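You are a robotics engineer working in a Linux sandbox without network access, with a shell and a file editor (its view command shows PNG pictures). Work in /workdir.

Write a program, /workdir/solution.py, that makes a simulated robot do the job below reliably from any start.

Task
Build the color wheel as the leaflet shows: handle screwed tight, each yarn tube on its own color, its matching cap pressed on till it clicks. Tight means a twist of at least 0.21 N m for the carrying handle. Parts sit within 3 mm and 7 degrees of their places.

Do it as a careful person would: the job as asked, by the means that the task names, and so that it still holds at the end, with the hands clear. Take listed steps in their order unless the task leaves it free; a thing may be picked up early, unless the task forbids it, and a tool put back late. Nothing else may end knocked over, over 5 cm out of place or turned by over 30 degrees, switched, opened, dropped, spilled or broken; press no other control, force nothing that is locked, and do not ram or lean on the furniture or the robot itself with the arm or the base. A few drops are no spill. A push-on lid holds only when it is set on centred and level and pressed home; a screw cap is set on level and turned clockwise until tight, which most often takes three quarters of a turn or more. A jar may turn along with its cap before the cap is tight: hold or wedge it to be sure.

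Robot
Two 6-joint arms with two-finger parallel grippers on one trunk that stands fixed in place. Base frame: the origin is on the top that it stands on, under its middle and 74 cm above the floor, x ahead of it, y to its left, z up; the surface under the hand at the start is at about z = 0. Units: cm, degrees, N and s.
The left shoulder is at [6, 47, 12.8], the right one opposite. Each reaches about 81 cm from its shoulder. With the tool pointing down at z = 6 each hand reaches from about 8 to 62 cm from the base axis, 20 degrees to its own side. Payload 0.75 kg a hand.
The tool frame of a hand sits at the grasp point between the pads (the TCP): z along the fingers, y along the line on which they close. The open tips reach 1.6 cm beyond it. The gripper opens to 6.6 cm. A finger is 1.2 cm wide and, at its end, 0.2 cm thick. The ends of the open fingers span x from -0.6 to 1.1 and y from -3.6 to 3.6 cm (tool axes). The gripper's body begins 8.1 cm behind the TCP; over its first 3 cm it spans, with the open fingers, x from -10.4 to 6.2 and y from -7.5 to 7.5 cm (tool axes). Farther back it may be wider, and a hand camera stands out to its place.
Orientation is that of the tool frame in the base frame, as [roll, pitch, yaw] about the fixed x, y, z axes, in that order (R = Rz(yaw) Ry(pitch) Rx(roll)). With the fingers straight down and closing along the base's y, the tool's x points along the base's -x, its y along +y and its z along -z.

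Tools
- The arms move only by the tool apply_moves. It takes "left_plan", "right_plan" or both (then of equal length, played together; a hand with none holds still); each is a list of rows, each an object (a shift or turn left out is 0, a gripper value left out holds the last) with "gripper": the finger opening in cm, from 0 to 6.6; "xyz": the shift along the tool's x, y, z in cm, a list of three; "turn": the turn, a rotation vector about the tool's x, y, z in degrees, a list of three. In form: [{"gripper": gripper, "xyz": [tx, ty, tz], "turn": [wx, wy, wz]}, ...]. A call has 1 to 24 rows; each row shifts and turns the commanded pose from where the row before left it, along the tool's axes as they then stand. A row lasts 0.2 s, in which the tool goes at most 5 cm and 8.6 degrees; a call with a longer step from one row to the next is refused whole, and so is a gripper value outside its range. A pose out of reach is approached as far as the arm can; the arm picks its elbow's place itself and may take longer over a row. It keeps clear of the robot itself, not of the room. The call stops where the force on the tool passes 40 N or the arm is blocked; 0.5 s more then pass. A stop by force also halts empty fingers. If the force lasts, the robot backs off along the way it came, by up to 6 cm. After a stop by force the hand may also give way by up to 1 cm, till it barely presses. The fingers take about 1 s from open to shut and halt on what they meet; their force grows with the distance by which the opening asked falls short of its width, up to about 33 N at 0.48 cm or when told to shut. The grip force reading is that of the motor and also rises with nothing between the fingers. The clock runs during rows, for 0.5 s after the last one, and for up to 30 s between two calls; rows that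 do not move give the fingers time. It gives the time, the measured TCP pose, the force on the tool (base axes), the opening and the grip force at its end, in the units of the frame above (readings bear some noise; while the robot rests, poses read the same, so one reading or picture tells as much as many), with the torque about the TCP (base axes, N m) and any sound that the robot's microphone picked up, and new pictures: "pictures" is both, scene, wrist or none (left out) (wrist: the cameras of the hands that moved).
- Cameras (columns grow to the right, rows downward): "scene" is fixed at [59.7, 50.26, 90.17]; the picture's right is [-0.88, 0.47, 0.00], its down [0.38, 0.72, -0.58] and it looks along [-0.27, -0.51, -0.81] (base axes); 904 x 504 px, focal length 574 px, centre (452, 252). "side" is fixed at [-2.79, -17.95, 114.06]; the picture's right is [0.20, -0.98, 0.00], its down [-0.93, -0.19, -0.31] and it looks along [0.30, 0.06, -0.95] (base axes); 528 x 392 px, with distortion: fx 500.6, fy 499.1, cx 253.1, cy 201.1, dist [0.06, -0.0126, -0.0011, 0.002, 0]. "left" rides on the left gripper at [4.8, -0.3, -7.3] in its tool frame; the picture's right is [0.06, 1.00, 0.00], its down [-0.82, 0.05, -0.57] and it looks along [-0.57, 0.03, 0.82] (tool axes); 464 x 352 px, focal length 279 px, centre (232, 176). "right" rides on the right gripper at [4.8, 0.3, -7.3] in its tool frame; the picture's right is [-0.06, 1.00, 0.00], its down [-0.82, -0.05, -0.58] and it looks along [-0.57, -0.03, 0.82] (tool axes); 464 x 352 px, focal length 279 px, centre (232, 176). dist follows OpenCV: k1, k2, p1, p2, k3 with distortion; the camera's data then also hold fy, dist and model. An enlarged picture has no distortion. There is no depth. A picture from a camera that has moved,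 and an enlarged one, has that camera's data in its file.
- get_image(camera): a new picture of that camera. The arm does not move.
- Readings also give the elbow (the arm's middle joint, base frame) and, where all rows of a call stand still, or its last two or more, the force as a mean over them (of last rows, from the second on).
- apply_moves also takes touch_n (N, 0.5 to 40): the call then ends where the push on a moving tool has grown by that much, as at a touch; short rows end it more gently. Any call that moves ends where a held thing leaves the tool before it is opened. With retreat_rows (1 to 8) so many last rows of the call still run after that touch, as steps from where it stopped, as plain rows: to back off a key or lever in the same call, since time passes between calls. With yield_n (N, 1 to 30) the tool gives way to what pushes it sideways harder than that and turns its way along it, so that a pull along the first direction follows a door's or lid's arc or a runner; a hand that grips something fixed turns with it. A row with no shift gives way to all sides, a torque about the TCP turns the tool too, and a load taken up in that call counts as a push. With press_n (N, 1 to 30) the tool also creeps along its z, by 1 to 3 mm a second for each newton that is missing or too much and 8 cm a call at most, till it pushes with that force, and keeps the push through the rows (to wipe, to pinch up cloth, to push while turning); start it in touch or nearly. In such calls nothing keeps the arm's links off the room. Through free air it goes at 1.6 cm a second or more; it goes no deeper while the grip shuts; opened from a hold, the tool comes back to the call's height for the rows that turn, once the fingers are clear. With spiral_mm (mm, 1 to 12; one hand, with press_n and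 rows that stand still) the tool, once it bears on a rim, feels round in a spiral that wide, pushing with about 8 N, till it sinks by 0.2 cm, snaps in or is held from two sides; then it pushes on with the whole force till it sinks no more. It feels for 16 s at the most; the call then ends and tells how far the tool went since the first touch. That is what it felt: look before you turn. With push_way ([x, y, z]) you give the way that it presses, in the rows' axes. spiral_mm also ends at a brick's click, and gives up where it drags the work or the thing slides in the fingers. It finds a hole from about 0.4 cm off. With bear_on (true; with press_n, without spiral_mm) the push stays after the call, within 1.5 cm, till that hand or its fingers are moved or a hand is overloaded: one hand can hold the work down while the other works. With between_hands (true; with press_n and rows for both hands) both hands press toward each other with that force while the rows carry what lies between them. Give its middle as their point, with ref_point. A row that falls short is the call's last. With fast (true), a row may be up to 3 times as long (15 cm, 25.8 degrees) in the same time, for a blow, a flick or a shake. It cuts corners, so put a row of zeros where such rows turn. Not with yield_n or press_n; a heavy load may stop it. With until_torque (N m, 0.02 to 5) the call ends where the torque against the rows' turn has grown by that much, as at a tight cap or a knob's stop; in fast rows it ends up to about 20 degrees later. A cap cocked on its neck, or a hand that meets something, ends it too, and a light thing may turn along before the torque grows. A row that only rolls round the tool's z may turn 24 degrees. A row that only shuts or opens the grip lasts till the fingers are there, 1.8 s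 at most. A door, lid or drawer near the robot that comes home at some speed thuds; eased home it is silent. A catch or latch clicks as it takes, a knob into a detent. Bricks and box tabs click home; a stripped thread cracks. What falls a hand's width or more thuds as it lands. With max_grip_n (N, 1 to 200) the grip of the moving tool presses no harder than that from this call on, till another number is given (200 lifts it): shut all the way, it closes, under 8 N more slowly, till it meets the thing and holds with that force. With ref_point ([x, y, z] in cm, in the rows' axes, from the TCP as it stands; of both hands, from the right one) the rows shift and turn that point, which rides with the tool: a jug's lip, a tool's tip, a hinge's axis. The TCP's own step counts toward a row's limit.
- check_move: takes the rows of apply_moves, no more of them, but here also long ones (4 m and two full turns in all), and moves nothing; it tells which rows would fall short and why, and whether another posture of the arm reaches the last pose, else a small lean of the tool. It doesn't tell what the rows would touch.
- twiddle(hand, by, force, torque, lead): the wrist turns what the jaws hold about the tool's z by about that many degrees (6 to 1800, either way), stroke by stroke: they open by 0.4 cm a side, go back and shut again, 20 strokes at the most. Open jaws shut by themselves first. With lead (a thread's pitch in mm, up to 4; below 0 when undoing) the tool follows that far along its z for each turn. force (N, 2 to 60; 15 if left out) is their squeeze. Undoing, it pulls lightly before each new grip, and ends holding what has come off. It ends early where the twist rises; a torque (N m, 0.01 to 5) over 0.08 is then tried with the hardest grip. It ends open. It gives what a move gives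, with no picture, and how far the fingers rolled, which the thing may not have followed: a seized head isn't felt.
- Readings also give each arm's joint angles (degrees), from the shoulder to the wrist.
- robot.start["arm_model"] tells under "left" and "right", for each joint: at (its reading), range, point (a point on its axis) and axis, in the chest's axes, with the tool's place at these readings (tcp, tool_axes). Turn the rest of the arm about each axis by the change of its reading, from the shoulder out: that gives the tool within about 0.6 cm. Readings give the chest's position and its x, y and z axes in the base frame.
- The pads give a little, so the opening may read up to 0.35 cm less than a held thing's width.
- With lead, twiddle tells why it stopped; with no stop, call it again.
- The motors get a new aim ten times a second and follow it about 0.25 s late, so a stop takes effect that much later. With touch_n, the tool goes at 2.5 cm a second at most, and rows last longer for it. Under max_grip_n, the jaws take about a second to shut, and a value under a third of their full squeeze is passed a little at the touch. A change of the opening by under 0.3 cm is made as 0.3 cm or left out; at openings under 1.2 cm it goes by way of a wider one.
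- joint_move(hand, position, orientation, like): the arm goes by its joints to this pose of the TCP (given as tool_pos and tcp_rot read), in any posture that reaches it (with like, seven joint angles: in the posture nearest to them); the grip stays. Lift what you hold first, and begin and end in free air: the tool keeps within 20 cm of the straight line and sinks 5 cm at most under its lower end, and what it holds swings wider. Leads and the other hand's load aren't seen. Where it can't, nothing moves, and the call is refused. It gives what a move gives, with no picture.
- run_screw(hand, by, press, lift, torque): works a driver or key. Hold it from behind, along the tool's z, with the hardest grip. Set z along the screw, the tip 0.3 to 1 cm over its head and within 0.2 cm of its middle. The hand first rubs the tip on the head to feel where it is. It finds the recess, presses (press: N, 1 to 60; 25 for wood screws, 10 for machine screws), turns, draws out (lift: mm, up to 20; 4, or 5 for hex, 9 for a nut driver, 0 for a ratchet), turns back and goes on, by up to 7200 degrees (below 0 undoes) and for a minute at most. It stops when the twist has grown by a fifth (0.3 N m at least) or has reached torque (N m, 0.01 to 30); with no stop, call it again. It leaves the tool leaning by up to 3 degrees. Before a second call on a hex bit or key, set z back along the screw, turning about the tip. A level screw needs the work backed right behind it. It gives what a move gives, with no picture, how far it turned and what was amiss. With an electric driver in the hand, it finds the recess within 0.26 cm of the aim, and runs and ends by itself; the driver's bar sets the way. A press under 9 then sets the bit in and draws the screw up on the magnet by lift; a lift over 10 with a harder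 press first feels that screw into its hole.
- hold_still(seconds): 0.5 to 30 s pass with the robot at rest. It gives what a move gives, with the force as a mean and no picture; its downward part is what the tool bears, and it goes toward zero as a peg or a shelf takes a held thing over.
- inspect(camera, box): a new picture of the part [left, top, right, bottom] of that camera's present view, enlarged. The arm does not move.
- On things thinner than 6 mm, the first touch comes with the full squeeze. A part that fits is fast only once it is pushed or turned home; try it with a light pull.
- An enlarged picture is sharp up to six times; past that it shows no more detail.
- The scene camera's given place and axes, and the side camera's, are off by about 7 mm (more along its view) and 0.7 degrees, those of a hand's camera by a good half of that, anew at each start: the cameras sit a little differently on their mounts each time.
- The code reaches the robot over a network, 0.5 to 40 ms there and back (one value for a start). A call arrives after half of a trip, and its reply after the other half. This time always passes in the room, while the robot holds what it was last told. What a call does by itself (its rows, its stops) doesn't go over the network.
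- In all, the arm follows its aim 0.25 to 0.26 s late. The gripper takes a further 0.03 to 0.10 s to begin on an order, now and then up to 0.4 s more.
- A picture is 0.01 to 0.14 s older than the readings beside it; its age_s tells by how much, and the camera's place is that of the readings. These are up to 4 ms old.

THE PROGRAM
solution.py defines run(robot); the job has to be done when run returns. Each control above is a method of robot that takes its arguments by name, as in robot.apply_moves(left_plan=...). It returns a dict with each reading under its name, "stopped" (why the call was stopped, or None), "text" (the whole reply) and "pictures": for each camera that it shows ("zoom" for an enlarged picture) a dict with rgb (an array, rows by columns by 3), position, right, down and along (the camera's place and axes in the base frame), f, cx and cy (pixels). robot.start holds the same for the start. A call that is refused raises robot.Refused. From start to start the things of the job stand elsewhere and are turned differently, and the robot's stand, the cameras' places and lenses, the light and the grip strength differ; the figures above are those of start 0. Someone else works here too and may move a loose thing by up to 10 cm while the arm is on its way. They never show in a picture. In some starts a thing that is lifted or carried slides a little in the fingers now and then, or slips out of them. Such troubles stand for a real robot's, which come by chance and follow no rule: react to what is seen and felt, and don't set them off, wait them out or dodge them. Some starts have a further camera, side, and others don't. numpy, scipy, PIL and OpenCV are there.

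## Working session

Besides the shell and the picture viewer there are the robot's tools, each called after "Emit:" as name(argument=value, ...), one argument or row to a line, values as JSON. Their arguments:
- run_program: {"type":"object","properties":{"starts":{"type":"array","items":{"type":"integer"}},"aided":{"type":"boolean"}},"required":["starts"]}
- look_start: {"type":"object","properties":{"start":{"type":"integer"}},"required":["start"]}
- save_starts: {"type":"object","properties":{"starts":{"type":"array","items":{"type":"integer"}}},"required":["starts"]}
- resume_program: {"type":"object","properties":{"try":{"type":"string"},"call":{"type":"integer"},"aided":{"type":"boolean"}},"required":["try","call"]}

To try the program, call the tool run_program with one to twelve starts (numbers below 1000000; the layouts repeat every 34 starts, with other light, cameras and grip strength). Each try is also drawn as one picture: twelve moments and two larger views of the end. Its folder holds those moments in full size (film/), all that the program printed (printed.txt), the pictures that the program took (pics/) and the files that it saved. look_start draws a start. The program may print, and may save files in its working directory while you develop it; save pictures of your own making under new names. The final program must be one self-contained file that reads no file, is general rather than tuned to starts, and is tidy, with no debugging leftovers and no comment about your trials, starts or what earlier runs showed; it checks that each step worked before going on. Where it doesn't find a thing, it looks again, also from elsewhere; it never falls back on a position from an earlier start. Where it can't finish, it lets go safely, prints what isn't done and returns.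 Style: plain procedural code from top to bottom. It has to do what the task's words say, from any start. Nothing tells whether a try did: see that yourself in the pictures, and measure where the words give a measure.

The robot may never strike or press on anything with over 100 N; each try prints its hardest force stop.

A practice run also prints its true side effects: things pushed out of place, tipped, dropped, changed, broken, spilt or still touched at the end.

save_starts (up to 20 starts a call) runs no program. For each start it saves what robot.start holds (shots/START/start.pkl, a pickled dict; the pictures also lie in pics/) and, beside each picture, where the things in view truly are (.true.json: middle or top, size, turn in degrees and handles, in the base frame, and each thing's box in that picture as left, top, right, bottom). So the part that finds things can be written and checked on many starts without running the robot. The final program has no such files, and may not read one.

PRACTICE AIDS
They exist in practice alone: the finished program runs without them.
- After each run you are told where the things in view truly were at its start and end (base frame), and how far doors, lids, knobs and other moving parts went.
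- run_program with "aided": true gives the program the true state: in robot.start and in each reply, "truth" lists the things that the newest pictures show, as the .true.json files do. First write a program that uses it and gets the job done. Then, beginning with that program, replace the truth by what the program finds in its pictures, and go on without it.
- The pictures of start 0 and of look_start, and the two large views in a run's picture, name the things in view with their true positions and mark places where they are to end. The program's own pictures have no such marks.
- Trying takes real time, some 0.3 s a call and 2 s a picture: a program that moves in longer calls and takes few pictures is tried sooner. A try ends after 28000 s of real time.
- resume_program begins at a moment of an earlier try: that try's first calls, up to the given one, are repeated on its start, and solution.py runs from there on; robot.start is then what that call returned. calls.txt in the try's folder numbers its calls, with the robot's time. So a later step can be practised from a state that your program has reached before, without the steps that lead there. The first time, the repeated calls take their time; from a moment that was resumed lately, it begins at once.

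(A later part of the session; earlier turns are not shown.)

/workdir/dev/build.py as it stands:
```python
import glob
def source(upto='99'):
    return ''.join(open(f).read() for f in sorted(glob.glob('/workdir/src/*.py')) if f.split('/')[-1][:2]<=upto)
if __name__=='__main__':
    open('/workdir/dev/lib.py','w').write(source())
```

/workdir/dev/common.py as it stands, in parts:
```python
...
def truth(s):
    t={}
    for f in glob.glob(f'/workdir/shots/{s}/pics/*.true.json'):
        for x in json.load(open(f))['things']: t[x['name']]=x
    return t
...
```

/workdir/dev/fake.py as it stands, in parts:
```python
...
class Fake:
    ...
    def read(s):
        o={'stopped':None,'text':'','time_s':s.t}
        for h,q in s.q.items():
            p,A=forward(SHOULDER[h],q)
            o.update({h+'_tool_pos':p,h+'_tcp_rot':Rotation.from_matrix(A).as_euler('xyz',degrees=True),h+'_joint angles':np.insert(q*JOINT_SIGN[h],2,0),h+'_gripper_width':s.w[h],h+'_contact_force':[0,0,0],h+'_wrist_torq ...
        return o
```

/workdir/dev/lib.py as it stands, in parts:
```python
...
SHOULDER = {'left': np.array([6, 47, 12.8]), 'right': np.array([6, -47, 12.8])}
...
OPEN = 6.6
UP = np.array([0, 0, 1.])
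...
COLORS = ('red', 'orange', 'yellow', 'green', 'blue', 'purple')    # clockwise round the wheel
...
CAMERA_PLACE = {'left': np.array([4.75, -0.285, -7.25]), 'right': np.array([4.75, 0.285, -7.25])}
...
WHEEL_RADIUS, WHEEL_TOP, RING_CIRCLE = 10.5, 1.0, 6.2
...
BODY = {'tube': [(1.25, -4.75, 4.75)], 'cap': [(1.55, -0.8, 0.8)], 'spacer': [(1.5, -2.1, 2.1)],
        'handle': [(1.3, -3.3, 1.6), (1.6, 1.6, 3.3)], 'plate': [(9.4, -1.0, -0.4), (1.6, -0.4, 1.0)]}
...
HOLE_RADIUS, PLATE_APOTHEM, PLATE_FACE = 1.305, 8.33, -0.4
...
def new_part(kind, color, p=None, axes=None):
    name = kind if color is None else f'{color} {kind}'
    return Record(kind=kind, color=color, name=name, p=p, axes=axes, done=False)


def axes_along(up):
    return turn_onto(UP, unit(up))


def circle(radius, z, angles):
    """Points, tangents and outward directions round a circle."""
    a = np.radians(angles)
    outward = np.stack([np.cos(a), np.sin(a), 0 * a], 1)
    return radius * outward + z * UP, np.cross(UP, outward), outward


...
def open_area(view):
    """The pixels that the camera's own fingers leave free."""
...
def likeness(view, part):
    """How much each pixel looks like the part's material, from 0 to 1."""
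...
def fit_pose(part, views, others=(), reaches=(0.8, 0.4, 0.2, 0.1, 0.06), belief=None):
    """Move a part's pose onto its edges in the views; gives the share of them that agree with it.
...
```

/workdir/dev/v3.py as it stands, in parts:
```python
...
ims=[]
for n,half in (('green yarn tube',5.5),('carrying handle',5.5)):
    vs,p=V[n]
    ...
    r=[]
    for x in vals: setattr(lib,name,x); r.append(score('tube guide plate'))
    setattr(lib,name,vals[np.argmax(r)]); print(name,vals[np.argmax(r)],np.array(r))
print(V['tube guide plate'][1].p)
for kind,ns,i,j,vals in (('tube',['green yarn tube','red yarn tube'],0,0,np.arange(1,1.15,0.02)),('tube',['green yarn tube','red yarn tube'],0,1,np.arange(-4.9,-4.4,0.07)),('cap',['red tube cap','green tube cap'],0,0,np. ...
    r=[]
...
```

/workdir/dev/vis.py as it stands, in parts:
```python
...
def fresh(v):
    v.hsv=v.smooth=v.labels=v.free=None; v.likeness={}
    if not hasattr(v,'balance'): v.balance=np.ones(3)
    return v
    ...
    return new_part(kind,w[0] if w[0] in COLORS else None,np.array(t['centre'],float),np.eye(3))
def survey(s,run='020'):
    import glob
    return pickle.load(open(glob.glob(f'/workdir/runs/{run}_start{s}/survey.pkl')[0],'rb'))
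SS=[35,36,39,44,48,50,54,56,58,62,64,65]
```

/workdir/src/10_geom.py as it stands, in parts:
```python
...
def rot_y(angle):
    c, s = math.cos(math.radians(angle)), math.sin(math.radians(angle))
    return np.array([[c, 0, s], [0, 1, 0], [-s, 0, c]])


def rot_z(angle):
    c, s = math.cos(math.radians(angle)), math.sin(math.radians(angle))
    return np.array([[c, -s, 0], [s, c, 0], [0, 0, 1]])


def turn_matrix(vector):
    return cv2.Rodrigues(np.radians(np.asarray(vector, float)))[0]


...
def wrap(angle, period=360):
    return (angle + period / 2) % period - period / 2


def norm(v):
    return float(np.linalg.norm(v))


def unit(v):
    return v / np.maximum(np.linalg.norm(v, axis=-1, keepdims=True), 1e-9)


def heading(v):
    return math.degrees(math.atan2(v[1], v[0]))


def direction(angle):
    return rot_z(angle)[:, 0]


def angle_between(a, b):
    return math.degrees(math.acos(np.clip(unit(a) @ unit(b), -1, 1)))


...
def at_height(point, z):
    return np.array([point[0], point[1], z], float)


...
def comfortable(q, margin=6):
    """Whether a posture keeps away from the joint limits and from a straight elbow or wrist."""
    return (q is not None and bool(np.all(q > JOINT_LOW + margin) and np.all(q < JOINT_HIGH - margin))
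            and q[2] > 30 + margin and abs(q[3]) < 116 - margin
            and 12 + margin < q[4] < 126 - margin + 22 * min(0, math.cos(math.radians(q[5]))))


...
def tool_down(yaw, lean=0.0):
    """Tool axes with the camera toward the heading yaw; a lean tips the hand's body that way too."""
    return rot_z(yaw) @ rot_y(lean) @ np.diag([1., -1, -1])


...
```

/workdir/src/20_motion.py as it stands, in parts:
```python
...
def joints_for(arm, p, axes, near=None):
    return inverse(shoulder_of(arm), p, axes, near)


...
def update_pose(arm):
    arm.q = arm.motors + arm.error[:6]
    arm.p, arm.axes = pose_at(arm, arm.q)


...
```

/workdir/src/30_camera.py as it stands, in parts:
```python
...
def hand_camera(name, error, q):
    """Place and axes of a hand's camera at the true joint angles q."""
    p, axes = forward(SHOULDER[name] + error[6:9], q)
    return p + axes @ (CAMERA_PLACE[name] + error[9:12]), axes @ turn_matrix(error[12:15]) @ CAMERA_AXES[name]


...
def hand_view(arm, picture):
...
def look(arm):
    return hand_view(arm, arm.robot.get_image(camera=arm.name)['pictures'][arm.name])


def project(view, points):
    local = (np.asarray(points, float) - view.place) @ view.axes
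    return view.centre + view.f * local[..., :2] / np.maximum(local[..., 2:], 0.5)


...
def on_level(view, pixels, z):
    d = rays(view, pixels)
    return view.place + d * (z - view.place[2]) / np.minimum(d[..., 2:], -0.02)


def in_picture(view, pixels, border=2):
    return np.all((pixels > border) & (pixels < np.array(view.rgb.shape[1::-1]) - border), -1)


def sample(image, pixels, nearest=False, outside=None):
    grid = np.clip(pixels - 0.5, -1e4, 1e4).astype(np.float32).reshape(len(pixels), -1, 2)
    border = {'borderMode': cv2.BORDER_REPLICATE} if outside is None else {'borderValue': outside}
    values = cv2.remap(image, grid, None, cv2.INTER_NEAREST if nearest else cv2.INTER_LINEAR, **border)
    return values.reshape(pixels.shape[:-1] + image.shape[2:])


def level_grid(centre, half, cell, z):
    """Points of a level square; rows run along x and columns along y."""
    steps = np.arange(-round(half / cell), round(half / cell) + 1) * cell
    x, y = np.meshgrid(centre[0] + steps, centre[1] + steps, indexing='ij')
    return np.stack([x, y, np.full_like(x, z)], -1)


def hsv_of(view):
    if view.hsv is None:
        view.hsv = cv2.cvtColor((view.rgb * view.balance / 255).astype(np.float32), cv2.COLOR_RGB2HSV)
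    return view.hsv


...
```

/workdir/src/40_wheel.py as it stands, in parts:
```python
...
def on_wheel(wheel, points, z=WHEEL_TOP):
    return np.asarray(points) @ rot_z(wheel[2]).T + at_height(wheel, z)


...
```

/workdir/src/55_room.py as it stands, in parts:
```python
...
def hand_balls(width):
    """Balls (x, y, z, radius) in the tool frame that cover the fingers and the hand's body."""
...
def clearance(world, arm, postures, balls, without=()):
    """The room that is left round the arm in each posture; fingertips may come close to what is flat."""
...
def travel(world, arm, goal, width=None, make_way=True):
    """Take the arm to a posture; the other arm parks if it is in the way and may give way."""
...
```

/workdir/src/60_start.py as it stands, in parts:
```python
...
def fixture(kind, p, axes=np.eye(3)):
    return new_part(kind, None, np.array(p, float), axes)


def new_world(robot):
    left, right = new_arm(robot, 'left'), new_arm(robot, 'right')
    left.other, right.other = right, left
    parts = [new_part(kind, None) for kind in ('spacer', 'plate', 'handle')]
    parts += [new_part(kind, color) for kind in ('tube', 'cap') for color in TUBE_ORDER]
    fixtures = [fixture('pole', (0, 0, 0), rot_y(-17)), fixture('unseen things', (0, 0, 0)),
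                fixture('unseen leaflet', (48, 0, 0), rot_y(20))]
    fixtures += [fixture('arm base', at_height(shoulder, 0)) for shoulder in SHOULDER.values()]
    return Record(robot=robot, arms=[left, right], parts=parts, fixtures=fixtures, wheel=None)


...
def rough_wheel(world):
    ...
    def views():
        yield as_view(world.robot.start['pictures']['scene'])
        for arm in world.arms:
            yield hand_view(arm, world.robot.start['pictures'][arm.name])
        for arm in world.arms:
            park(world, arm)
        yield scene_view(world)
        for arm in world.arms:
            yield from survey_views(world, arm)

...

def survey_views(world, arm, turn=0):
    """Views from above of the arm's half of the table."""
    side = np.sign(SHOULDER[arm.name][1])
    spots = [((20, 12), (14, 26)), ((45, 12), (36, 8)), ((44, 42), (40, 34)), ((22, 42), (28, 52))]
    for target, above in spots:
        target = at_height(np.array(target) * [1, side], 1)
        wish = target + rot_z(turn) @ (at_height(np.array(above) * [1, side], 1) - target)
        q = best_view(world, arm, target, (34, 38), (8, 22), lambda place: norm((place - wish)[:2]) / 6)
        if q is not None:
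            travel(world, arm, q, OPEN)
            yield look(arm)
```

View /workdir/view/s1.png

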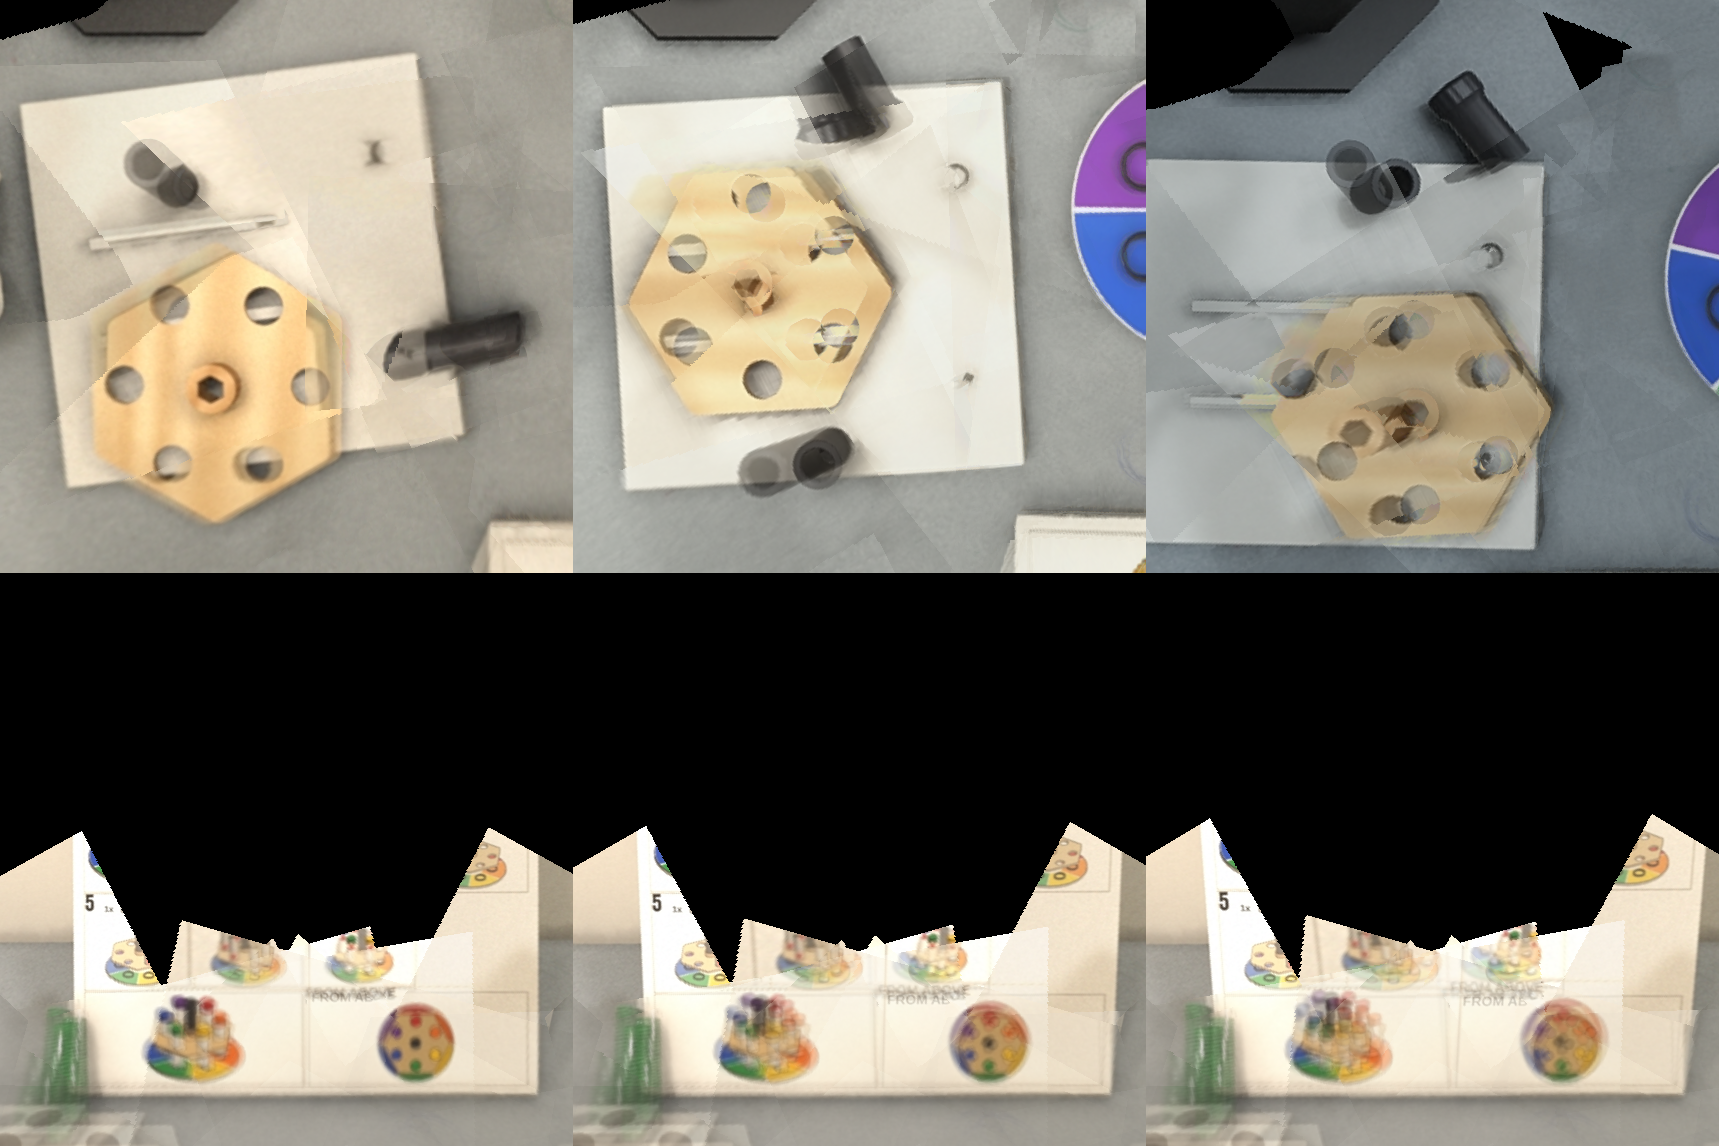

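```bash
cd /workdir; python - <<'E'
s=open('src/55_room.py').read()
s=s.replace("""    'unseen things'""","""    'tube board': [((-13.5, -13.9, 0), (13.5, 13.9, 0.8))],
    'racks': [((1.5, -10.1, 0), (11.8, 10.1, 2.8))],
    'parts board': [((-13.5, -13.9, 0), (13.5, 13.9, 0.8)), ((-3.8, -11, 0), (3.8, 3, 1.6)),
                    ((-8.3, 9.3, 0), (-6.7, 10.9, 2.4)), ((6.5, 9.6, 0), (7.5, 10.6, 2.4))],
    'leaflet': [((0, -21.1, -12), (14, 21.1, 30.2))],
    'unseen things'""")
open('src/55_room.py','w').write(s)
s=open('src/60_start.py').read()
a=s.index('def survey_views')
s=s[:a]+'''def overview_postures(world, arm, count):
    """Random postures that look down on the table from high up."""
    side, found = np.sign(SHOULDER[arm.name][1]), []
    for _ in range(6 * count):
        lean = world.rng.normal(0, 14, 2)
        axes = turn_matrix([*lean, 0]) @ tool_down(world.rng.uniform(0, 360), -20)
        place = world.rng.uniform((12, -4, 34), (44, 56, 46)) * [1, side, 1]
        q = joints_for(arm, place - axes @ CAMERA_PLACE[arm.name], axes)
        if comfortable(q) and abs(q[5]) < 140:
            found.append(q)
    return [q for q, room in zip(found, clearance(world, arm, found, hand_balls(OPEN))) if room > 3][:count]


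def coverage(view, cells):
    """How well a view shows each of these points."""
    sight = cells - view.place
    shown = (sample(open_area(view), project(view, cells), True, 0) > 0) & (sight @ view.axes[:, 2] > 5)
    return shown * np.minimum(1, 44 / np.linalg.norm(sight, axis=1)) ** 2 * np.clip(-unit(sight)[:, 2] * 3 - 1.5, 0, 1)


def survey(world, count, around=None, earlier=()):
    """Take count views that, with the earlier ones, best cover the table or the part of it round a point."""
    cells = level_grid((33, 0), 60, 4, 3).reshape(-1, 3)
    cells = cells[(cells[:, 0] > 8) & (cells[:, 0] < 58)]
    need = np.where(cells[:, 1] > 0, 1.5, 1.0) if around is None else np.exp(-cdist(cells, [around])[:, 0] / 8)
    for view in earlier:
        need = need * 0.75 ** coverage(view, cells)
    options, chosen = [], []
    for arm in world.arms:
        sample_view = hand_view(arm, world.robot.start['pictures'][arm.name])
        sample_view.width = OPEN
        open_area(sample_view)
        for q in overview_postures(world, arm, 200):
            sample_view.place, sample_view.axes = hand_camera(arm.name, arm.error, q)
            options.append((arm, q, coverage(sample_view, cells)))
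    for _ in range(count):
        arm, q, shown = options.pop(int(np.argmax([need @ option[2] for option in options])))
        need = need * 0.45 ** shown
        chosen.append((arm, q))
    views = []
    for arm in world.arms[::-1]:
        postures = [q for owner, q in chosen if owner is arm]
        while postures:
            travel(world, arm, postures.pop(int(np.argmin([norm(q - arm.q) for q in postures]))), OPEN)
            views.append(look(arm))
    return views
'''
s=s.replace('''        for arm in world.arms:
            yield from survey_views(world, arm)
''','''        yield from survey(world, 4, np.array([28, 0, 0]))
''').replace("fixtures=fixtures, wheel=None)","fixtures=fixtures, wheel=None,\n                  rng=np.random.default_rng(0))")
open('src/60_start.py','w').write(s)
E
cat > src/65_find.py <<'E'


# ---------------------------------------------------------------- finding things

def outline(corners):
    """Points along a run of straight edges round a flat face, and the ways out of it."""
    corners = np.array(corners, float)
    points = np.concatenate([np.linspace(a, b, 12)[1:-1] for a, b in zip(corners, corners[1:])])
    normal = np.cross(corners[1] - corners[0], corners[2] - corners[1])
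    return points, np.repeat(unit(np.cross(np.diff(corners, axis=0), normal)), 10, 0)


BOARD_OUTLINE = outline([[x, y, 0.8] for x, y in ((13.5, 13.9), (-13.5, 13.9), (-13.5, -13.9), (13.5, -13.9), (13.5, 13.9))])
LEAFLET_OUTLINE = outline([[x, y, x * 1.73] for x, y in ((4, 21.1), (0.2, 21.1), (0.2, -21.1), (4, -21.1))])


def find_white_sheet(views, edges, low, high):
    """Place and axes of a white thing with this outline, standing between two corners; or None."""
    points, outward = edges
    images = [np.where(cv2.erode(open_area(view), np.ones((7, 7))) > 0,
                       np.log(cv2.blur(view.rgb.min(2).astype(np.float32), (3, 3)) + 10), np.nan) for view in views]

    def contrast(places, yaw, offset):
        total, count = 0, 0
        for view, image in zip(views, images):
            inner, outer = (sample(image, project(view, places[:, None] + (points + d * outward) @ rot_z(yaw).T),
                                   outside=np.nan) for d in (-offset, offset))
            total = total + np.nansum(np.clip(inner - outer, -0.1, 0.25), 1)
            count = count + np.isfinite(inner - outer).sum(1)
        return total / (count + len(points))

    yaws = np.arange(-12, 13, 4.)
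    for step in (1.6, 0.6, 0.2):
        xs, ys = np.meshgrid(*(np.arange(a, b + 0.01, step) for a, b in zip(low, high)))
        places = np.stack([xs.ravel(), ys.ravel(), 0 * xs.ravel()], 1)
        scores = np.array([contrast(places, yaw, max(0.8 * step, 0.3)) for yaw in yaws])
        i, j = np.unravel_index(scores.argmax(), scores.shape)
        place, yaw = places[j], yaws[i]
        low, high, yaws = place[:2] - 1.125 * step, place[:2] + 1.125 * step, yaw + np.arange(-3, 4) * step * 0.7
    return (place, rot_z(yaw)) if scores.max() > 0.05 else None


def find_fixtures(world, views):
    """Replace the cautious guesses about the table with the boards and the leaflet as they stand."""
    world.fixtures = [thing for thing in world.fixtures if thing.kind != 'unseen things']
    world.fixtures.append(fixture('wheel', at_height(world.wheel, 0)))
    for kinds, low, high in ((('tube board', 'racks'), (24, 8), (44, 52)), (('parts board',), (24, -52), (44, -8))):
        pose = find_white_sheet(views, BOARD_OUTLINE, low, high)
        world.fixtures += [fixture(kind, *pose) for kind in kinds if pose]
    pose = find_white_sheet(views, LEAFLET_OUTLINE, (46, -16), (60, 16))
    if pose:
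        world.fixtures = [thing for thing in world.fixtures if thing.kind != 'unseen leaflet']
        world.fixtures.append(fixture('leaflet', pose[0], pose[1] @ rot_y(30)))


def cover(image, view, points):
    """Blank the part of an image that shows the body round these points."""
    if np.all((points - view.place) @ view.axes[:, 2] > 1):
        cv2.fillConvexPoly(image, cv2.convexHull(np.round(project(view, points)).astype(np.int32)), 0)


def unexplained(world, view, part):
    """The pixels that are neither the camera's own fingers nor a known thing of the part's color."""
    free = cv2.erode(open_area(view), np.ones((5, 5)))
    for other in world.parts:
        if other is not part and other.p is not None and (other.color == part.color or other.kind == 'plate'):
            for radius, low, high in BODY[other.kind] if other.kind != 'plate' or other.done or part.color in (
                    'orange', 'yellow') else ():
                rims = [circle(radius + 0.2, z, np.arange(0, 360, 30))[0] for z in (low - 0.1, high + 0.1)]
                cover(free, view, other.p + np.vstack(rims) @ other.axes.T)
    if part.color:
        arc = circle(WHEEL_RADIUS, 0, np.linspace(-33, 33, 7) - 60 * COLORS.index(part.color))[0]
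        cover(free, view, on_wheel(world.wheel, np.vstack([arc, 0.28 * arc])))
    return free


SHAPES = {'tube': (1.08, 4.15), 'cap': (1.55, 0.78), 'spacer': (1.5, 2.1), 'handle': (1.35, 3.3), 'plate': (8.6, 0.3)}
STENCIL = np.array([[a, b, 0, 0] for a in (-0.85, -0.45, 0, 0.45, 0.85) for b in (-0.5, 0, 0.5)]
                   + [[a, b, 0, b] for a in (-0.6, -0.2, 0.2, 0.6) for b in (-1, 1)]
                   + [[a, b, a, 0] for a in (-1, 1) for b in (-0.35, 0.35)])


def silhouette_match(kind, layers, centres, ups):
    """How well cylinders in these poses fill the part's color and end where it ends, up to 1."""
    radius, half = SHAPES[kind]
    sums = np.zeros((4, len(centres)))
    for view, image, free in layers:
        sight = unit(centres - view.place)
        across = unit(np.cross(ups, sight) + 1e-6)
        cos = np.abs((ups * sight).sum(1))[:, None]
        length = STENCIL[:, 0] * (half * np.sqrt(1 - cos ** 2) + radius * cos) + 0.5 * STENCIL[:, 2]
        width = STENCIL[:, 1] * radius + 0.5 * STENCIL[:, 3]
        points = centres[:, None] + length[..., None] * np.cross(sight, across)[:, None] + width[:, None] * across[:, None]
        pixels = project(view, points)
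        valid = sample(free, pixels, True, 0) * (sight @ view.axes[:, 2] > 0.3)[:, None]
        values = sample(image, pixels) * valid
        sums += [values[:, :15].mean(1), valid[:, :15].mean(1), values[:, 15:].mean(1), valid[:, 15:].mean(1)]
    return sums[0] / (sums[1] + 0.3) - (sums[2] + 0.1) / (sums[3] + 0.1)


def layers_for(world, views, part):
    return [(view, likeness(view, part), unexplained(world, view, part)) for view in views]


def blob_poses(kind, layers):
    """Resting poses that would put a part on some patch of its color."""
    radius, half = SHAPES[kind]
    rests = [(2.0, UP)] if kind == 'plate' else [(0.4 + half, UP)] + [(0.5 + radius, direction(a)) for a in range(0, 180, 20)]
    rests += [(4.2, unit(direction(a) + UP)) for a in range(0, 360, 30)] if kind == 'tube' else []
    centres, ups = [], []
    for view, image, free in layers:
        _, _, stats, middles = cv2.connectedComponentsWithStats(((image > 0.45) & (free > 0)).astype(np.uint8))
        for area, middle in zip(stats[1:, cv2.CC_STAT_AREA], middles[1:] + 0.5):
            spot = on_level(view, middle, 2)
            size = area * (norm(spot - view.place) / view.f) ** 2 / (4 * radius * max(radius, half))
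            if 0.15 < size < 3.5 and 2 < spot[0] < 68 and abs(spot[1]) < 68:
                centres += [on_level(view, middle, z) for z, _ in rests]
                ups += [up for _, up in rests]
    return np.array(centres), np.array(ups)


def clearest(views, part, count):
    ring = part.p + SHAPES[part.kind][0] * circle(1, 0, np.arange(0, 360, 45))[0]
    worth = [sample(open_area(view), project(view, ring), True, 0).mean() / norm(view.place - part.p)
             * (unit(part.p - view.place) @ view.axes[:, 2] > 0.3) for view in views]
    return [views[k] for k in np.argsort(worth)[::-1][:count] if worth[k] > 0]


def plate_heading(plate, views):
    """The turn about the plate's axis that puts its holes where the wood is missing."""
    def wood(angle):
        holes = plate.p + circle(RING_CIRCLE, PLATE_FACE, angle + np.arange(0, 360, 60))[0] @ plate.axes.T
        return sum((sample(likeness(view, plate), project(view, holes)) - 1)
                   @ sample(open_area(view), project(view, holes), True, 0) for view in views)
    return min(range(0, 60, 4), key=wood)


def neighbours(world, part):
    return [other for other in world.parts if other is not part and other.p is not None and other.kind != 'plate']


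def flipped(part):
    return Record(**{**vars(part), 'axes': part.axes * [1, -1, -1]})


def detect(world, part, views):
    """Look for a part all over the views; on success it gets the pose found."""
    layers = layers_for(world, views, part)
    centres, ups = blob_poses(part.kind, layers)
    if len(centres) == 0:
        return False
    for spread in (1.2, 0.7, 0.4, 0.2, 0):
        scores = silhouette_match(part.kind, layers, centres, ups)
        best = np.repeat(np.argsort(-scores)[:16], 20)
        noise = world.rng.normal(0, spread, (2, len(best), 3)) * (np.arange(len(best)) % 20 > 0)[:, None]
        centres = np.maximum(centres[best] + noise[0] * [0.6, 0.6, 0.4], [-99, -99, 0.6])
        ups = unit(ups[best] + noise[1] * (0.03 if part.kind == 'plate' else 0.12))
    if scores.max() < 0.35:
        return False
    found = new_part(part.kind, part.color, centres[0], axes_along(ups[0] * np.sign(ups[0][2] + 1e-6)))
    views = clearest(views, found, 5)
    if part.kind == 'plate':
        found.axes = found.axes @ rot_z(plate_heading(found, views))
    trials = [found, flipped(found)] if part.kind == 'handle' else [found]
    shares = [fit_pose(trial, views, neighbours(world, part), (0.8, 0.4, 0.2)) for trial in trials]
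    found = trials[int(np.argmax(shares))]
    part.p, part.axes = found.p, found.axes
    part.debug = scores.max(), shares
    return max(shares) > 0.2
E
python dev/build.py; cd dev; cat > d1.py <<'E'
from fake import *
import time,sys
def tname(p): return {'tube':f'{p.color} yarn tube','cap':f'{p.color} tube cap','spacer':'long spacer','plate':'tube guide plate','handle':'carrying handle'}[p.kind]
def world_of(s,run='020'):
    D=survey_data(s,run); w=new_world(Fake(s%34)); w.wheel=D['wheel']
    for a,e in zip(w.arms,D['err']): a.error=e; update_pose(a)
    return w,[fresh(v) for v in D['views']+D['cal']]
if __name__=='__main__':
  for s in SS:
    w,V=world_of(s,sys.argv[1]); T=cm.truth(s%34); t=time.time()
    find_fixtures(w,V)
    print(s,[(f.kind,f.p[:2].round(1).tolist(),round(heading(f.axes[:,0]),1)) for f in w.fixtures[3:] if f.kind not in('wheel','racks')],round(time.time()-t,1))
    t=time.time(); out=[]
    for p in sorted(w.parts,key=lambda p:['plate','handle','spacer','tube','cap'].index(p.kind)):
        ok=detect(w,p,V); tr=T.get(tname(p))
        if tr is None: continue
        if p.p is None: out.append(f'{p.name} MISSING'); continue
        e=p.p-tr['centre']; tilt=angle_between(p.axes[:,2],UP); dt=min(abs(tilt-tr['tilt']),abs(180-tilt-tr['tilt']))
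        if not ok or norm(e)>0.7 or dt>8 or p.debug[0]<0.5 or max(p.debug[1])<0.35: out.append(f"{p.name} {ok} e{e} tilt {tilt:.0f}/{tr['tilt']} sc {p.debug[0]:.2f} {np.round(p.debug[1],2)}")
    print('  ',round(time.time()-t,1),*out,sep='\n   ')
E
sed -i 's/^def survey(s/def survey_data(s/' vis.py; python d1.py 020
```

```text
35 [('tube board', [33.5, 30.3], 1.1), ('parts board', [34.1, -28.5], 3.6), ('leaflet', [52.1, -0.3], 0.9)] 1.0
  
   3.8
   plate True e[ 0.7   1.65 -0.21] tilt 7/5 sc 0.63 [0.2]
   handle True e[ 6.21 -0.75  1.47] tilt 9/87 sc 0.53 [0.49 0.47]
   spacer True e[-4.82  0.35 -1.27] tilt 80/0 sc 0.45 [0.62]
   yellow tube True e[0.09 0.67 0.73] tilt 11/0 sc 0.59 [0.84]
   purple tube True e[0.01 0.42 0.36] tilt 3/0 sc 0.35 [0.91]
   blue tube False e[  8.51 -18.52  -1.78] tilt 55/0 sc 0.48 [0.17]
   green tube True e[0.1  0.38 0.14] tilt 1/0 sc 0.38 [0.96]
   red cap True e[0.08 0.33 0.1 ] tilt 62/0 sc 0.86 [0.9]
   orange cap True e[0.02 0.19 0.12] tilt 79/0 sc 0.79 [0.79]
   purple cap MISSING
   blue cap MISSING
   green cap True e[0.08 0.38 0.12] tilt 58/22 sc 0.37 [0.76]
36 [('tube board', [33.3, 19.9], -0.5), ('parts board', [34.7, -43.3], -0.7), ('leaflet', [50.1, -12.3], 0.0)] 0.9
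  
   4.0
   handle True e[ 4.55 -6.8   2.58] tilt 5/94 sc 0.55 [0.51 0.47]
   spacer True e[-3.85  7.92 -0.73] tilt 92/0 sc 0.48 [0.54]
   orange tube True e[ 0.01 -0.34 -0.68] tilt 1/0 sc 0.50 [1.]
   purple tube True e[-0.27 10.74 -0.54] tilt 30/0 sc 0.39 [0.49]
   blue tube True e[-25.21  -8.65   2.07] tilt 47/90 sc 0.56 [0.32]
   green tube True e[-13.85  32.76   2.78] tilt 43/82 sc 0.59 [0.54]
   red cap True e[ 0.19 -0.09  0.11] tilt 114/0 sc 0.84 [0.93]
   orange cap True e[ 0.11 -0.03  0.11] tilt 60/0 sc 0.87 [0.95]
   yellow cap True e[ 0.23 -0.02 -0.03] tilt 106/31 sc 0.81 [0.74]
   purple cap MISSING
   blue cap True e[21.66  6.16 -0.1 ] tilt 103/0 sc 0.39 [0.47]
   green cap True e[ 14.76 -27.98   0.49] tilt 33/21 sc 0.38 [0.4]
39 [('tube board', [34.1, 38.9], -0.4), ('parts board', [33.1, -22.1], -3.6), ('leaflet', [51.7, 5.1], 1.4)] 0.9
  
   4.4
   red tube True e[ 0.41 -0.45  0.58] tilt 88/90 sc 0.56 [0.74]
   purple tube True e[-0.07 -0.04  0.39] tilt 88/90 sc 0.39 [0.89]
   blue tube True e[-13.98  -5.08  -3.68] tilt 64/0 sc 0.39 [0.36]
   green tube True e[0.42 0.35 0.1 ] tilt 91/90 sc 0.41 [0.84]
   orange cap True e[0.41 0.06 0.15] tilt 106/23 sc 0.78 [0.74]
   yellow cap True e[ 0.2   0.2  -0.03] tilt 65/0 sc 0.79 [0.74]
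   purple cap True e[0.34 0.25 0.09] tilt 91/0 sc 0.58 [0.59]
   blue cap MISSING
   green cap True e[0.44 0.02 0.39] tilt 77/0 sc 0.38 [0.82]
44 [('tube board', [33.1, 25.1], 0.0), ('parts board', [32.9, -40.1], 6.5), ('leaflet', [50.9, -1.9], -0.6)] 1.0
  
   3.5
   plate True e[0.16 0.43 0.53] tilt 5/5 sc 0.53 [0.82]
   handle True e[-10.   -21.06   2.27] tilt 172/77 sc 0.53 [0.6  0.61]
   spacer True e[10.07 22.2  -1.15] tilt 77/0 sc 0.40 [0.71]
   red tube True e[  5.94 -15.62  -0.83] tilt 21/0 sc 0.50 [0.26]
   orange tube True e[ 0.06  2.02 -0.65] tilt 51/0 sc 0.52 [0.8]
   yellow tube True e[  4.29 -21.13  -1.96] tilt 42/0 sc 0.46 [0.27]
   purple tube MISSING
   blue tube True e[-11.29   0.05   4.53] tilt 13/90 sc 0.36 [0.48]
   green tube True e[-31.04   1.2   -4.43] tilt 62/42 sc 0.39 [0.41]
   red cap True e[-7.15 14.97  1.1 ] tilt 96/0 sc 0.50 [0.44]
   orange cap True e[-0.33  0.33  0.14] tilt 83/0 sc 0.72 [0.69]
   yellow cap MISSING
   purple cap True e[0.2  0.01 0.04] tilt 56/0 sc 0.35 [0.64]
   blue cap MISSING
   green cap MISSING
48 [('tube board', [32.7, 40.1], -3.3), ('parts board', [33.1, -22.3], -1.8), ('leaflet', [48.9, 8.9], -0.3)] 1.0
  
   3.7
   spacer True e[-0.27 -0.1  -0.09] tilt 90/90 sc 0.47 [0.94]
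   purple tube True e[-6.15 19.07  0.13] tilt 12/0 sc 0.40 [0.74]
   blue tube True e[-16.93 -24.95   3.16] tilt 41/90 sc 0.59 [0.4]
   green tube MISSING
   red cap True e[-0.3  -0.01  0.33] tilt 47/0 sc 0.45 [0.59]
   orange cap True e[-0.57  0.18  0.59] tilt 103/0 sc 0.48 [0.5]
   purple cap MISSING
   blue cap MISSING
   green cap True e[-0.52  0.15  0.43] tilt 67/0 sc 0.49 [0.74]
50 [('tube board', [33.5, 19.9], -0.7), ('parts board', [32.9, -43.1], 2.9), ('leaflet', [50.7, -4.3], -1.1)] 0.9
  
   3.6
   handle True e[-6.64 -3.5   1.65] tilt 1/87 sc 0.68 [0.57 0.47]
   spacer True e[ 6.37  1.72 -0.57] tilt 95/0 sc 0.50 [0.68]
   orange tube True e[  8.85 -11.79  -0.2 ] tilt 26/0 sc 0.55 [0.35]
   purple tube True e[ 0.38 -0.21  0.05] tilt 1/0 sc 0.40 [0.85]
   blue tube True e[-14.29   6.04   3.03] tilt 9/0 sc 0.62 [1.]
   green tube True e[0.36 0.   0.05] tilt 0/0 sc 0.45 [0.96]
   red cap True e[ 0.34 -0.23  0.28] tilt 56/28 sc 0.64 [0.71]
   yellow cap True e[ 0.41 -0.19  0.23] tilt 65/0 sc 0.84 [0.88]
   purple cap True e[ 0.39 -0.36  0.01] tilt 84/0 sc 0.64 [0.64]
   blue cap True e[-0.19  0.67  0.19] tilt 85/0 sc 0.64 [0.88]
   green cap True e[0.44 0.08 0.29] tilt 106/23 sc 0.39 [0.91]
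54 [('tube board', [33.5, 20.1], 0.4), ('parts board', [33.9, -40.1], 3.4), ('leaflet', [50.5, -4.9], -1.4)] 0.9
  
   3.6
   plate True e[ 0.8   0.46 -0.49] tilt 6/0 sc 0.63 [0.39]
   purple tube True e[0.12 0.27 0.19] tilt 90/90 sc 0.39 [0.84]
   blue tube True e[ 6.06 24.01  3.68] tilt 25/90 sc 0.54 [0.55]
   green tube True e[-23.68  -9.24   2.29] tilt 45/90 sc 0.39 [0.27]
   red cap True e[ 0.05  0.15 -0.  ] tilt 11/21 sc 0.84 [0.85]
   orange cap True e[0.25 0.08 0.1 ] tilt 52/0 sc 0.64 [0.71]
   yellow cap True e[0.31 0.18 0.18] tilt 54/31 sc 0.69 [0.72]
   purple cap MISSING
   blue cap True e[ -3.21 -24.56  -0.16] tilt 52/17 sc 0.38 [0.47]
   green cap MISSING
56 [('tube board', [33.1, 19.9], 0.7), ('parts board', [33.7, -41.7], 0.4), ('leaflet', [50.1, -3.9], 1.6)] 1.0
  
   3.8
   orange tube True e[ 7.95 10.09 -0.78] tilt 45/0 sc 0.51 [0.52]
   yellow tube True e[-0.58 -0.53  0.58] tilt 88/90 sc 0.66 [0.99]
   purple tube True e[-18.58  18.86   2.73] tilt 28/0 sc 0.47 [0.46]
   green tube True e[-20.71 -25.37   2.34] tilt 50/90 sc 0.47 [0.33]
   orange cap True e[-9.16 -7.77  1.02] tilt 73/0 sc 0.47 [0.52]
   yellow cap True e[-0.35  0.54  0.66] tilt 65/0 sc 0.62 [0.98]
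   purple cap True e[-0.24  0.5   0.42] tilt 79/0 sc 0.48 [0.85]
   blue cap True e[-0.15  0.22  0.27] tilt 64/0 sc 0.66 [0.81]
   green cap MISSING
58 [('tube board', [33.9, 24.5], -0.4), ('parts board', [33.5, -37.3], 0.4), ('leaflet', [51.5, -9.9], 0.7)] 0.9
  
   3.7
   handle True e[ 0.28 -0.65  0.09] tilt 85/85 sc 0.52 [0.87 0.51]
   spacer True e[ 0.05 -0.38  0.04] tilt 91/90 sc 0.49 [0.95]
   red tube True e[  9.32 -23.46  -3.2 ] tilt 59/0 sc 0.57 [0.41]
   purple tube True e[-11.31 -21.57  -0.3 ] tilt 13/0 sc 0.36 [0.29]
   green tube True e[-9.71  5.78 -0.55] tilt 39/0 sc 0.49 [0.78]
   red cap True e[-7.79 24.27  0.94] tilt 99/0 sc 0.54 [0.96]
   orange cap True e[ 0.73 -0.25  0.27] tilt 69/0 sc 0.77 [0.57]
   yellow cap True e[ 0.5  -0.42  0.09] tilt 15/0 sc 0.64 [0.94]
   purple cap MISSING
   blue cap True e[ 0.54 -0.26  0.57] tilt 91/0 sc 0.64 [0.65]
   green cap MISSING
62 [('tube board', [33.7, 19.9], -0.4), ('parts board', [35.3, -42.1], 0.0), ('leaflet', [50.5, -13.3], -0.4)] 1.0
  
   4.0
   handle True e[ 0.04 -0.16  0.09] tilt 85/85 sc 0.50 [0.79 0.62]
   orange tube True e[-0.38 -0.12 -3.05] tilt 55/0 sc 0.49 [0.58]
   purple tube MISSING
   blue tube True e[ -0.71 -26.19  -2.55] tilt 42/0 sc 0.48 [0.31]
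   green tube True e[ 0.23  0.08 -0.13] tilt 3/0 sc 0.43 [0.83]
   red cap True e[ 0.49 -0.08 -0.03] tilt 67/0 sc 0.59 [0.57]
   orange cap True e[ 0.42 -0.04 -0.09] tilt 54/0 sc 0.72 [0.66]
   yellow cap True e[0.69 0.33 0.46] tilt 65/0 sc 0.69 [0.85]
   purple cap True e[ 0.09 -0.06 -0.02] tilt 88/20 sc 0.60 [0.64]
   blue cap True e[ 0.28 25.28  1.43] tilt 84/0 sc 0.40 [0.45]
   green cap True e[ 0.12 -0.12 -0.09] tilt 59/0 sc 0.65 [0.7]
64 [('tube board', [33.9, 15.1], -0.6), ('parts board', [34.3, -46.7], 1.0), ('leaflet', [51.1, -15.7], -1.0)] 1.0
  
   3.7
   plate True e[0.83 0.12 0.55] tilt 6/5 sc 0.72 [0.82]
   handle True e[-27.69   4.58   2.34] tilt 5/87 sc 0.54 [0.56 0.44]
   spacer True e[28.32 -2.08 -1.1 ] tilt 74/0 sc 0.53 [0.58]
   red tube True e[-17.89 -22.48  -1.43] tilt 49/0 sc 0.45 [0.29]
   purple tube True e[ 1.35  8.81 -2.  ] tilt 39/0 sc 0.45 [0.69]
   blue tube True e[13.2   9.12 -1.65] tilt 48/0 sc 0.51 [0.65]
   green tube True e[0.93 0.19 0.5 ] tilt 90/90 sc 0.39 [0.88]
   red cap True e[18.48 20.7   1.09] tilt 93/0 sc 0.53 [0.52]
   orange cap True e[0.6  0.5  0.25] tilt 2/0 sc 0.74 [0.75]
   yellow cap True e[0.57 0.29 0.18] tilt 116/0 sc 0.86 [0.77]
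   purple cap MISSING
   blue cap MISSING
   green cap True e[0.62 0.26 0.18] tilt 96/0 sc 0.58 [0.76]
65 [('tube board', [33.1, 24.9], 0.6), ('parts board', [35.3, -40.3], 0.6), ('leaflet', [50.9, -4.9], 2.6)] 0.9
  
   3.7
   handle True e[-17.77 -12.08   1.88] tilt 3/87 sc 0.59 [0.62 0.57]
   spacer True e[18.24 11.16 -0.47] tilt 80/0 sc 0.44 [0.71]
   yellow tube True e[-0.07  0.08  0.31] tilt 1/0 sc 0.41 [0.99]
   purple tube MISSING
   blue tube True e[-0.12  0.04  0.27] tilt 89/90 sc 0.45 [0.67]
   green tube True e[ 0.08  0.42 -0.08] tilt 90/90 sc 0.44 [0.97]
   red cap True e[-0.4   0.13  0.22] tilt 60/0 sc 0.64 [0.77]
   orange cap True e[-0.09  0.1   0.57] tilt 80/0 sc 0.66 [0.73]
   yellow cap True e[-0.38 -0.26  1.71] tilt 57/24 sc 0.58 [0.68]
   purple cap True e[-0.32 -0.25 -0.23] tilt 105/0 sc 0.39 [0.7]
   blue cap True e[0.12 0.08 0.  ] tilt 57/0 sc 0.77 [0.67]
   green cap True e[-0.1   0.07  0.14] tilt 65/0 sc 0.65 [0.78]
```

```bash
cd /workdir/dev; cat > c1.py <<'E'
from d1 import *
import collections
S=collections.defaultdict(list)
for s in SS:
    w,V=world_of(s); T=cm.truth(s%34); cal=V[8:]
    for h in ('left','right'):
        W=[]
        for v in cal:
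            if v.hand!=h: continue
            px=project(v,on_wheel(w.wheel,circle(2.6,0,np.arange(0,360,15))[0])); c=sample(v.rgb,px).astype(float)
            c=c[np.argsort(c.min(1))[8:]]; W.append(np.median(c,0))
        W=np.array(W); r=W/W.mean(1,keepdims=True); b=1/np.median(r,0)
        if s in(35,36,44,54): print(s,h,np.median(W,0),r.std(0).round(3),W.max())
        for v in V:
            if v.hand==h: v.balance=b
    for v in V[:8]:
        H=hsv_of(v)
        for p in w.parts:
            t=T.get(tname(p))
            if t is None: continue
            c=np.array(t['centre'],float)
            if p.kind=='plate': c=c+[3.5,0,-0.4]
            px=project(v,c[None]); 
            if sample(cv2.erode(open_area(v),np.ones((15,15))),px,True,0)[0] and in_picture(v,px,8)[0]:
                i,j=px[0].astype(int); q=H[j-2:j+3,i-2:i+3].reshape(-1,3); S[p.name].append([np.median(wrap(q[:,0]-300)+300),*np.median(q[:,1:],0)])
        for c in ([14,-12,0],[14,0,0],[44,-15,0],[50,30,0]):
            px=project(v,np.array([c],float))
            if sample(cv2.erode(open_area(v),np.ones((15,15))),px,True,0)[0] and in_picture(v,px,8)[0]:
                i,j=px[0].astype(int); q=H[j-2:j+3,i-2:i+3].reshape(-1,3); S['table'].append(np.median(q,0))
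for k,x in S.items():
    x=np.array(x); x[:,0]%=360
    if 'red' in k: x[:,0]=wrap(x[:,0])
    print(f'{k:12s}',len(x),*[np.percentile(x[:,c],[10,50,90]).round(2 if c else 0) for c in range(3)])
E
python c1.py
```

```text
35 left [216.75 218.5  211.5 ] [0.02 0.   0.02] 228.0
35 right [251.25 247.25 239.25] [0.01 0.   0.01] 255.0
36 left [251.   240.75 232.5 ] [0.01 0.   0.  ] 255.0
36 right [201.75 203.25 204.5 ] [0.01 0.   0.  ] 219.0
44 left [251.75 243.5  234.25] [0.03 0.   0.03] 255.0
44 right [254.5  246.75 228.  ] [0.01 0.   0.01] 255.0
54 left [242. 233. 222.] [0.01 0.   0.01] 253.0
54 right [238.  240.5 237.5] [0.01 0.   0.01] 251.0
spacer       21 [ 26. 206. 287.] [0.02 0.06 0.14] [0.2  0.27 0.38]
plate        16 [34. 37. 42.] [0.26 0.31 0.36] [0.79 0.89 0.98]
handle       20 [ 25. 268. 354.] [0.02 0.04 0.07] [0.19 0.26 0.34]
yellow cap   20 [47. 50. 53.] [0.59 0.7  0.84] [0.83 0.91 1.  ]
table        105 [ 48. 192. 208.] [0.01 0.05 0.09] [0.51 0.63 0.8 ]
red tube     19 [-3. -1.  2.] [0.5  0.58 0.62] [0.5  0.59 0.8 ]
orange tube  16 [18. 19. 20.] [0.51 0.65 0.7 ] [0.5  0.68 0.86]
red cap      22 [-2. -1. -0.] [0.52 0.7  0.74] [0.73 0.86 0.96]
blue cap     22 [223. 224. 226.] [0.55 0.67 0.73] [0.64 0.76 0.85]
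yellow tube  17 [42. 44. 46.] [0.6  0.66 0.7 ] [0.53 0.71 0.88]
purple cap   18 [270. 273. 275.] [0.41 0.5  0.59] [0.53 0.65 0.79]
green cap    21 [130. 132. 137.] [0.44 0.54 0.62] [0.55 0.65 0.79]
purple tube  21 [267. 273. 277.] [0.35 0.41 0.53] [0.31 0.43 0.64]
blue tube    19 [226. 227. 229.] [0.43 0.51 0.57] [0.48 0.55 0.77]
green tube   19 [124. 129. 133.] [0.35 0.41 0.47] [0.34 0.47 0.55]
orange cap   19 [22. 24. 28.] [0.58 0.74 0.8 ] [0.79 0.94 1.  ]
```

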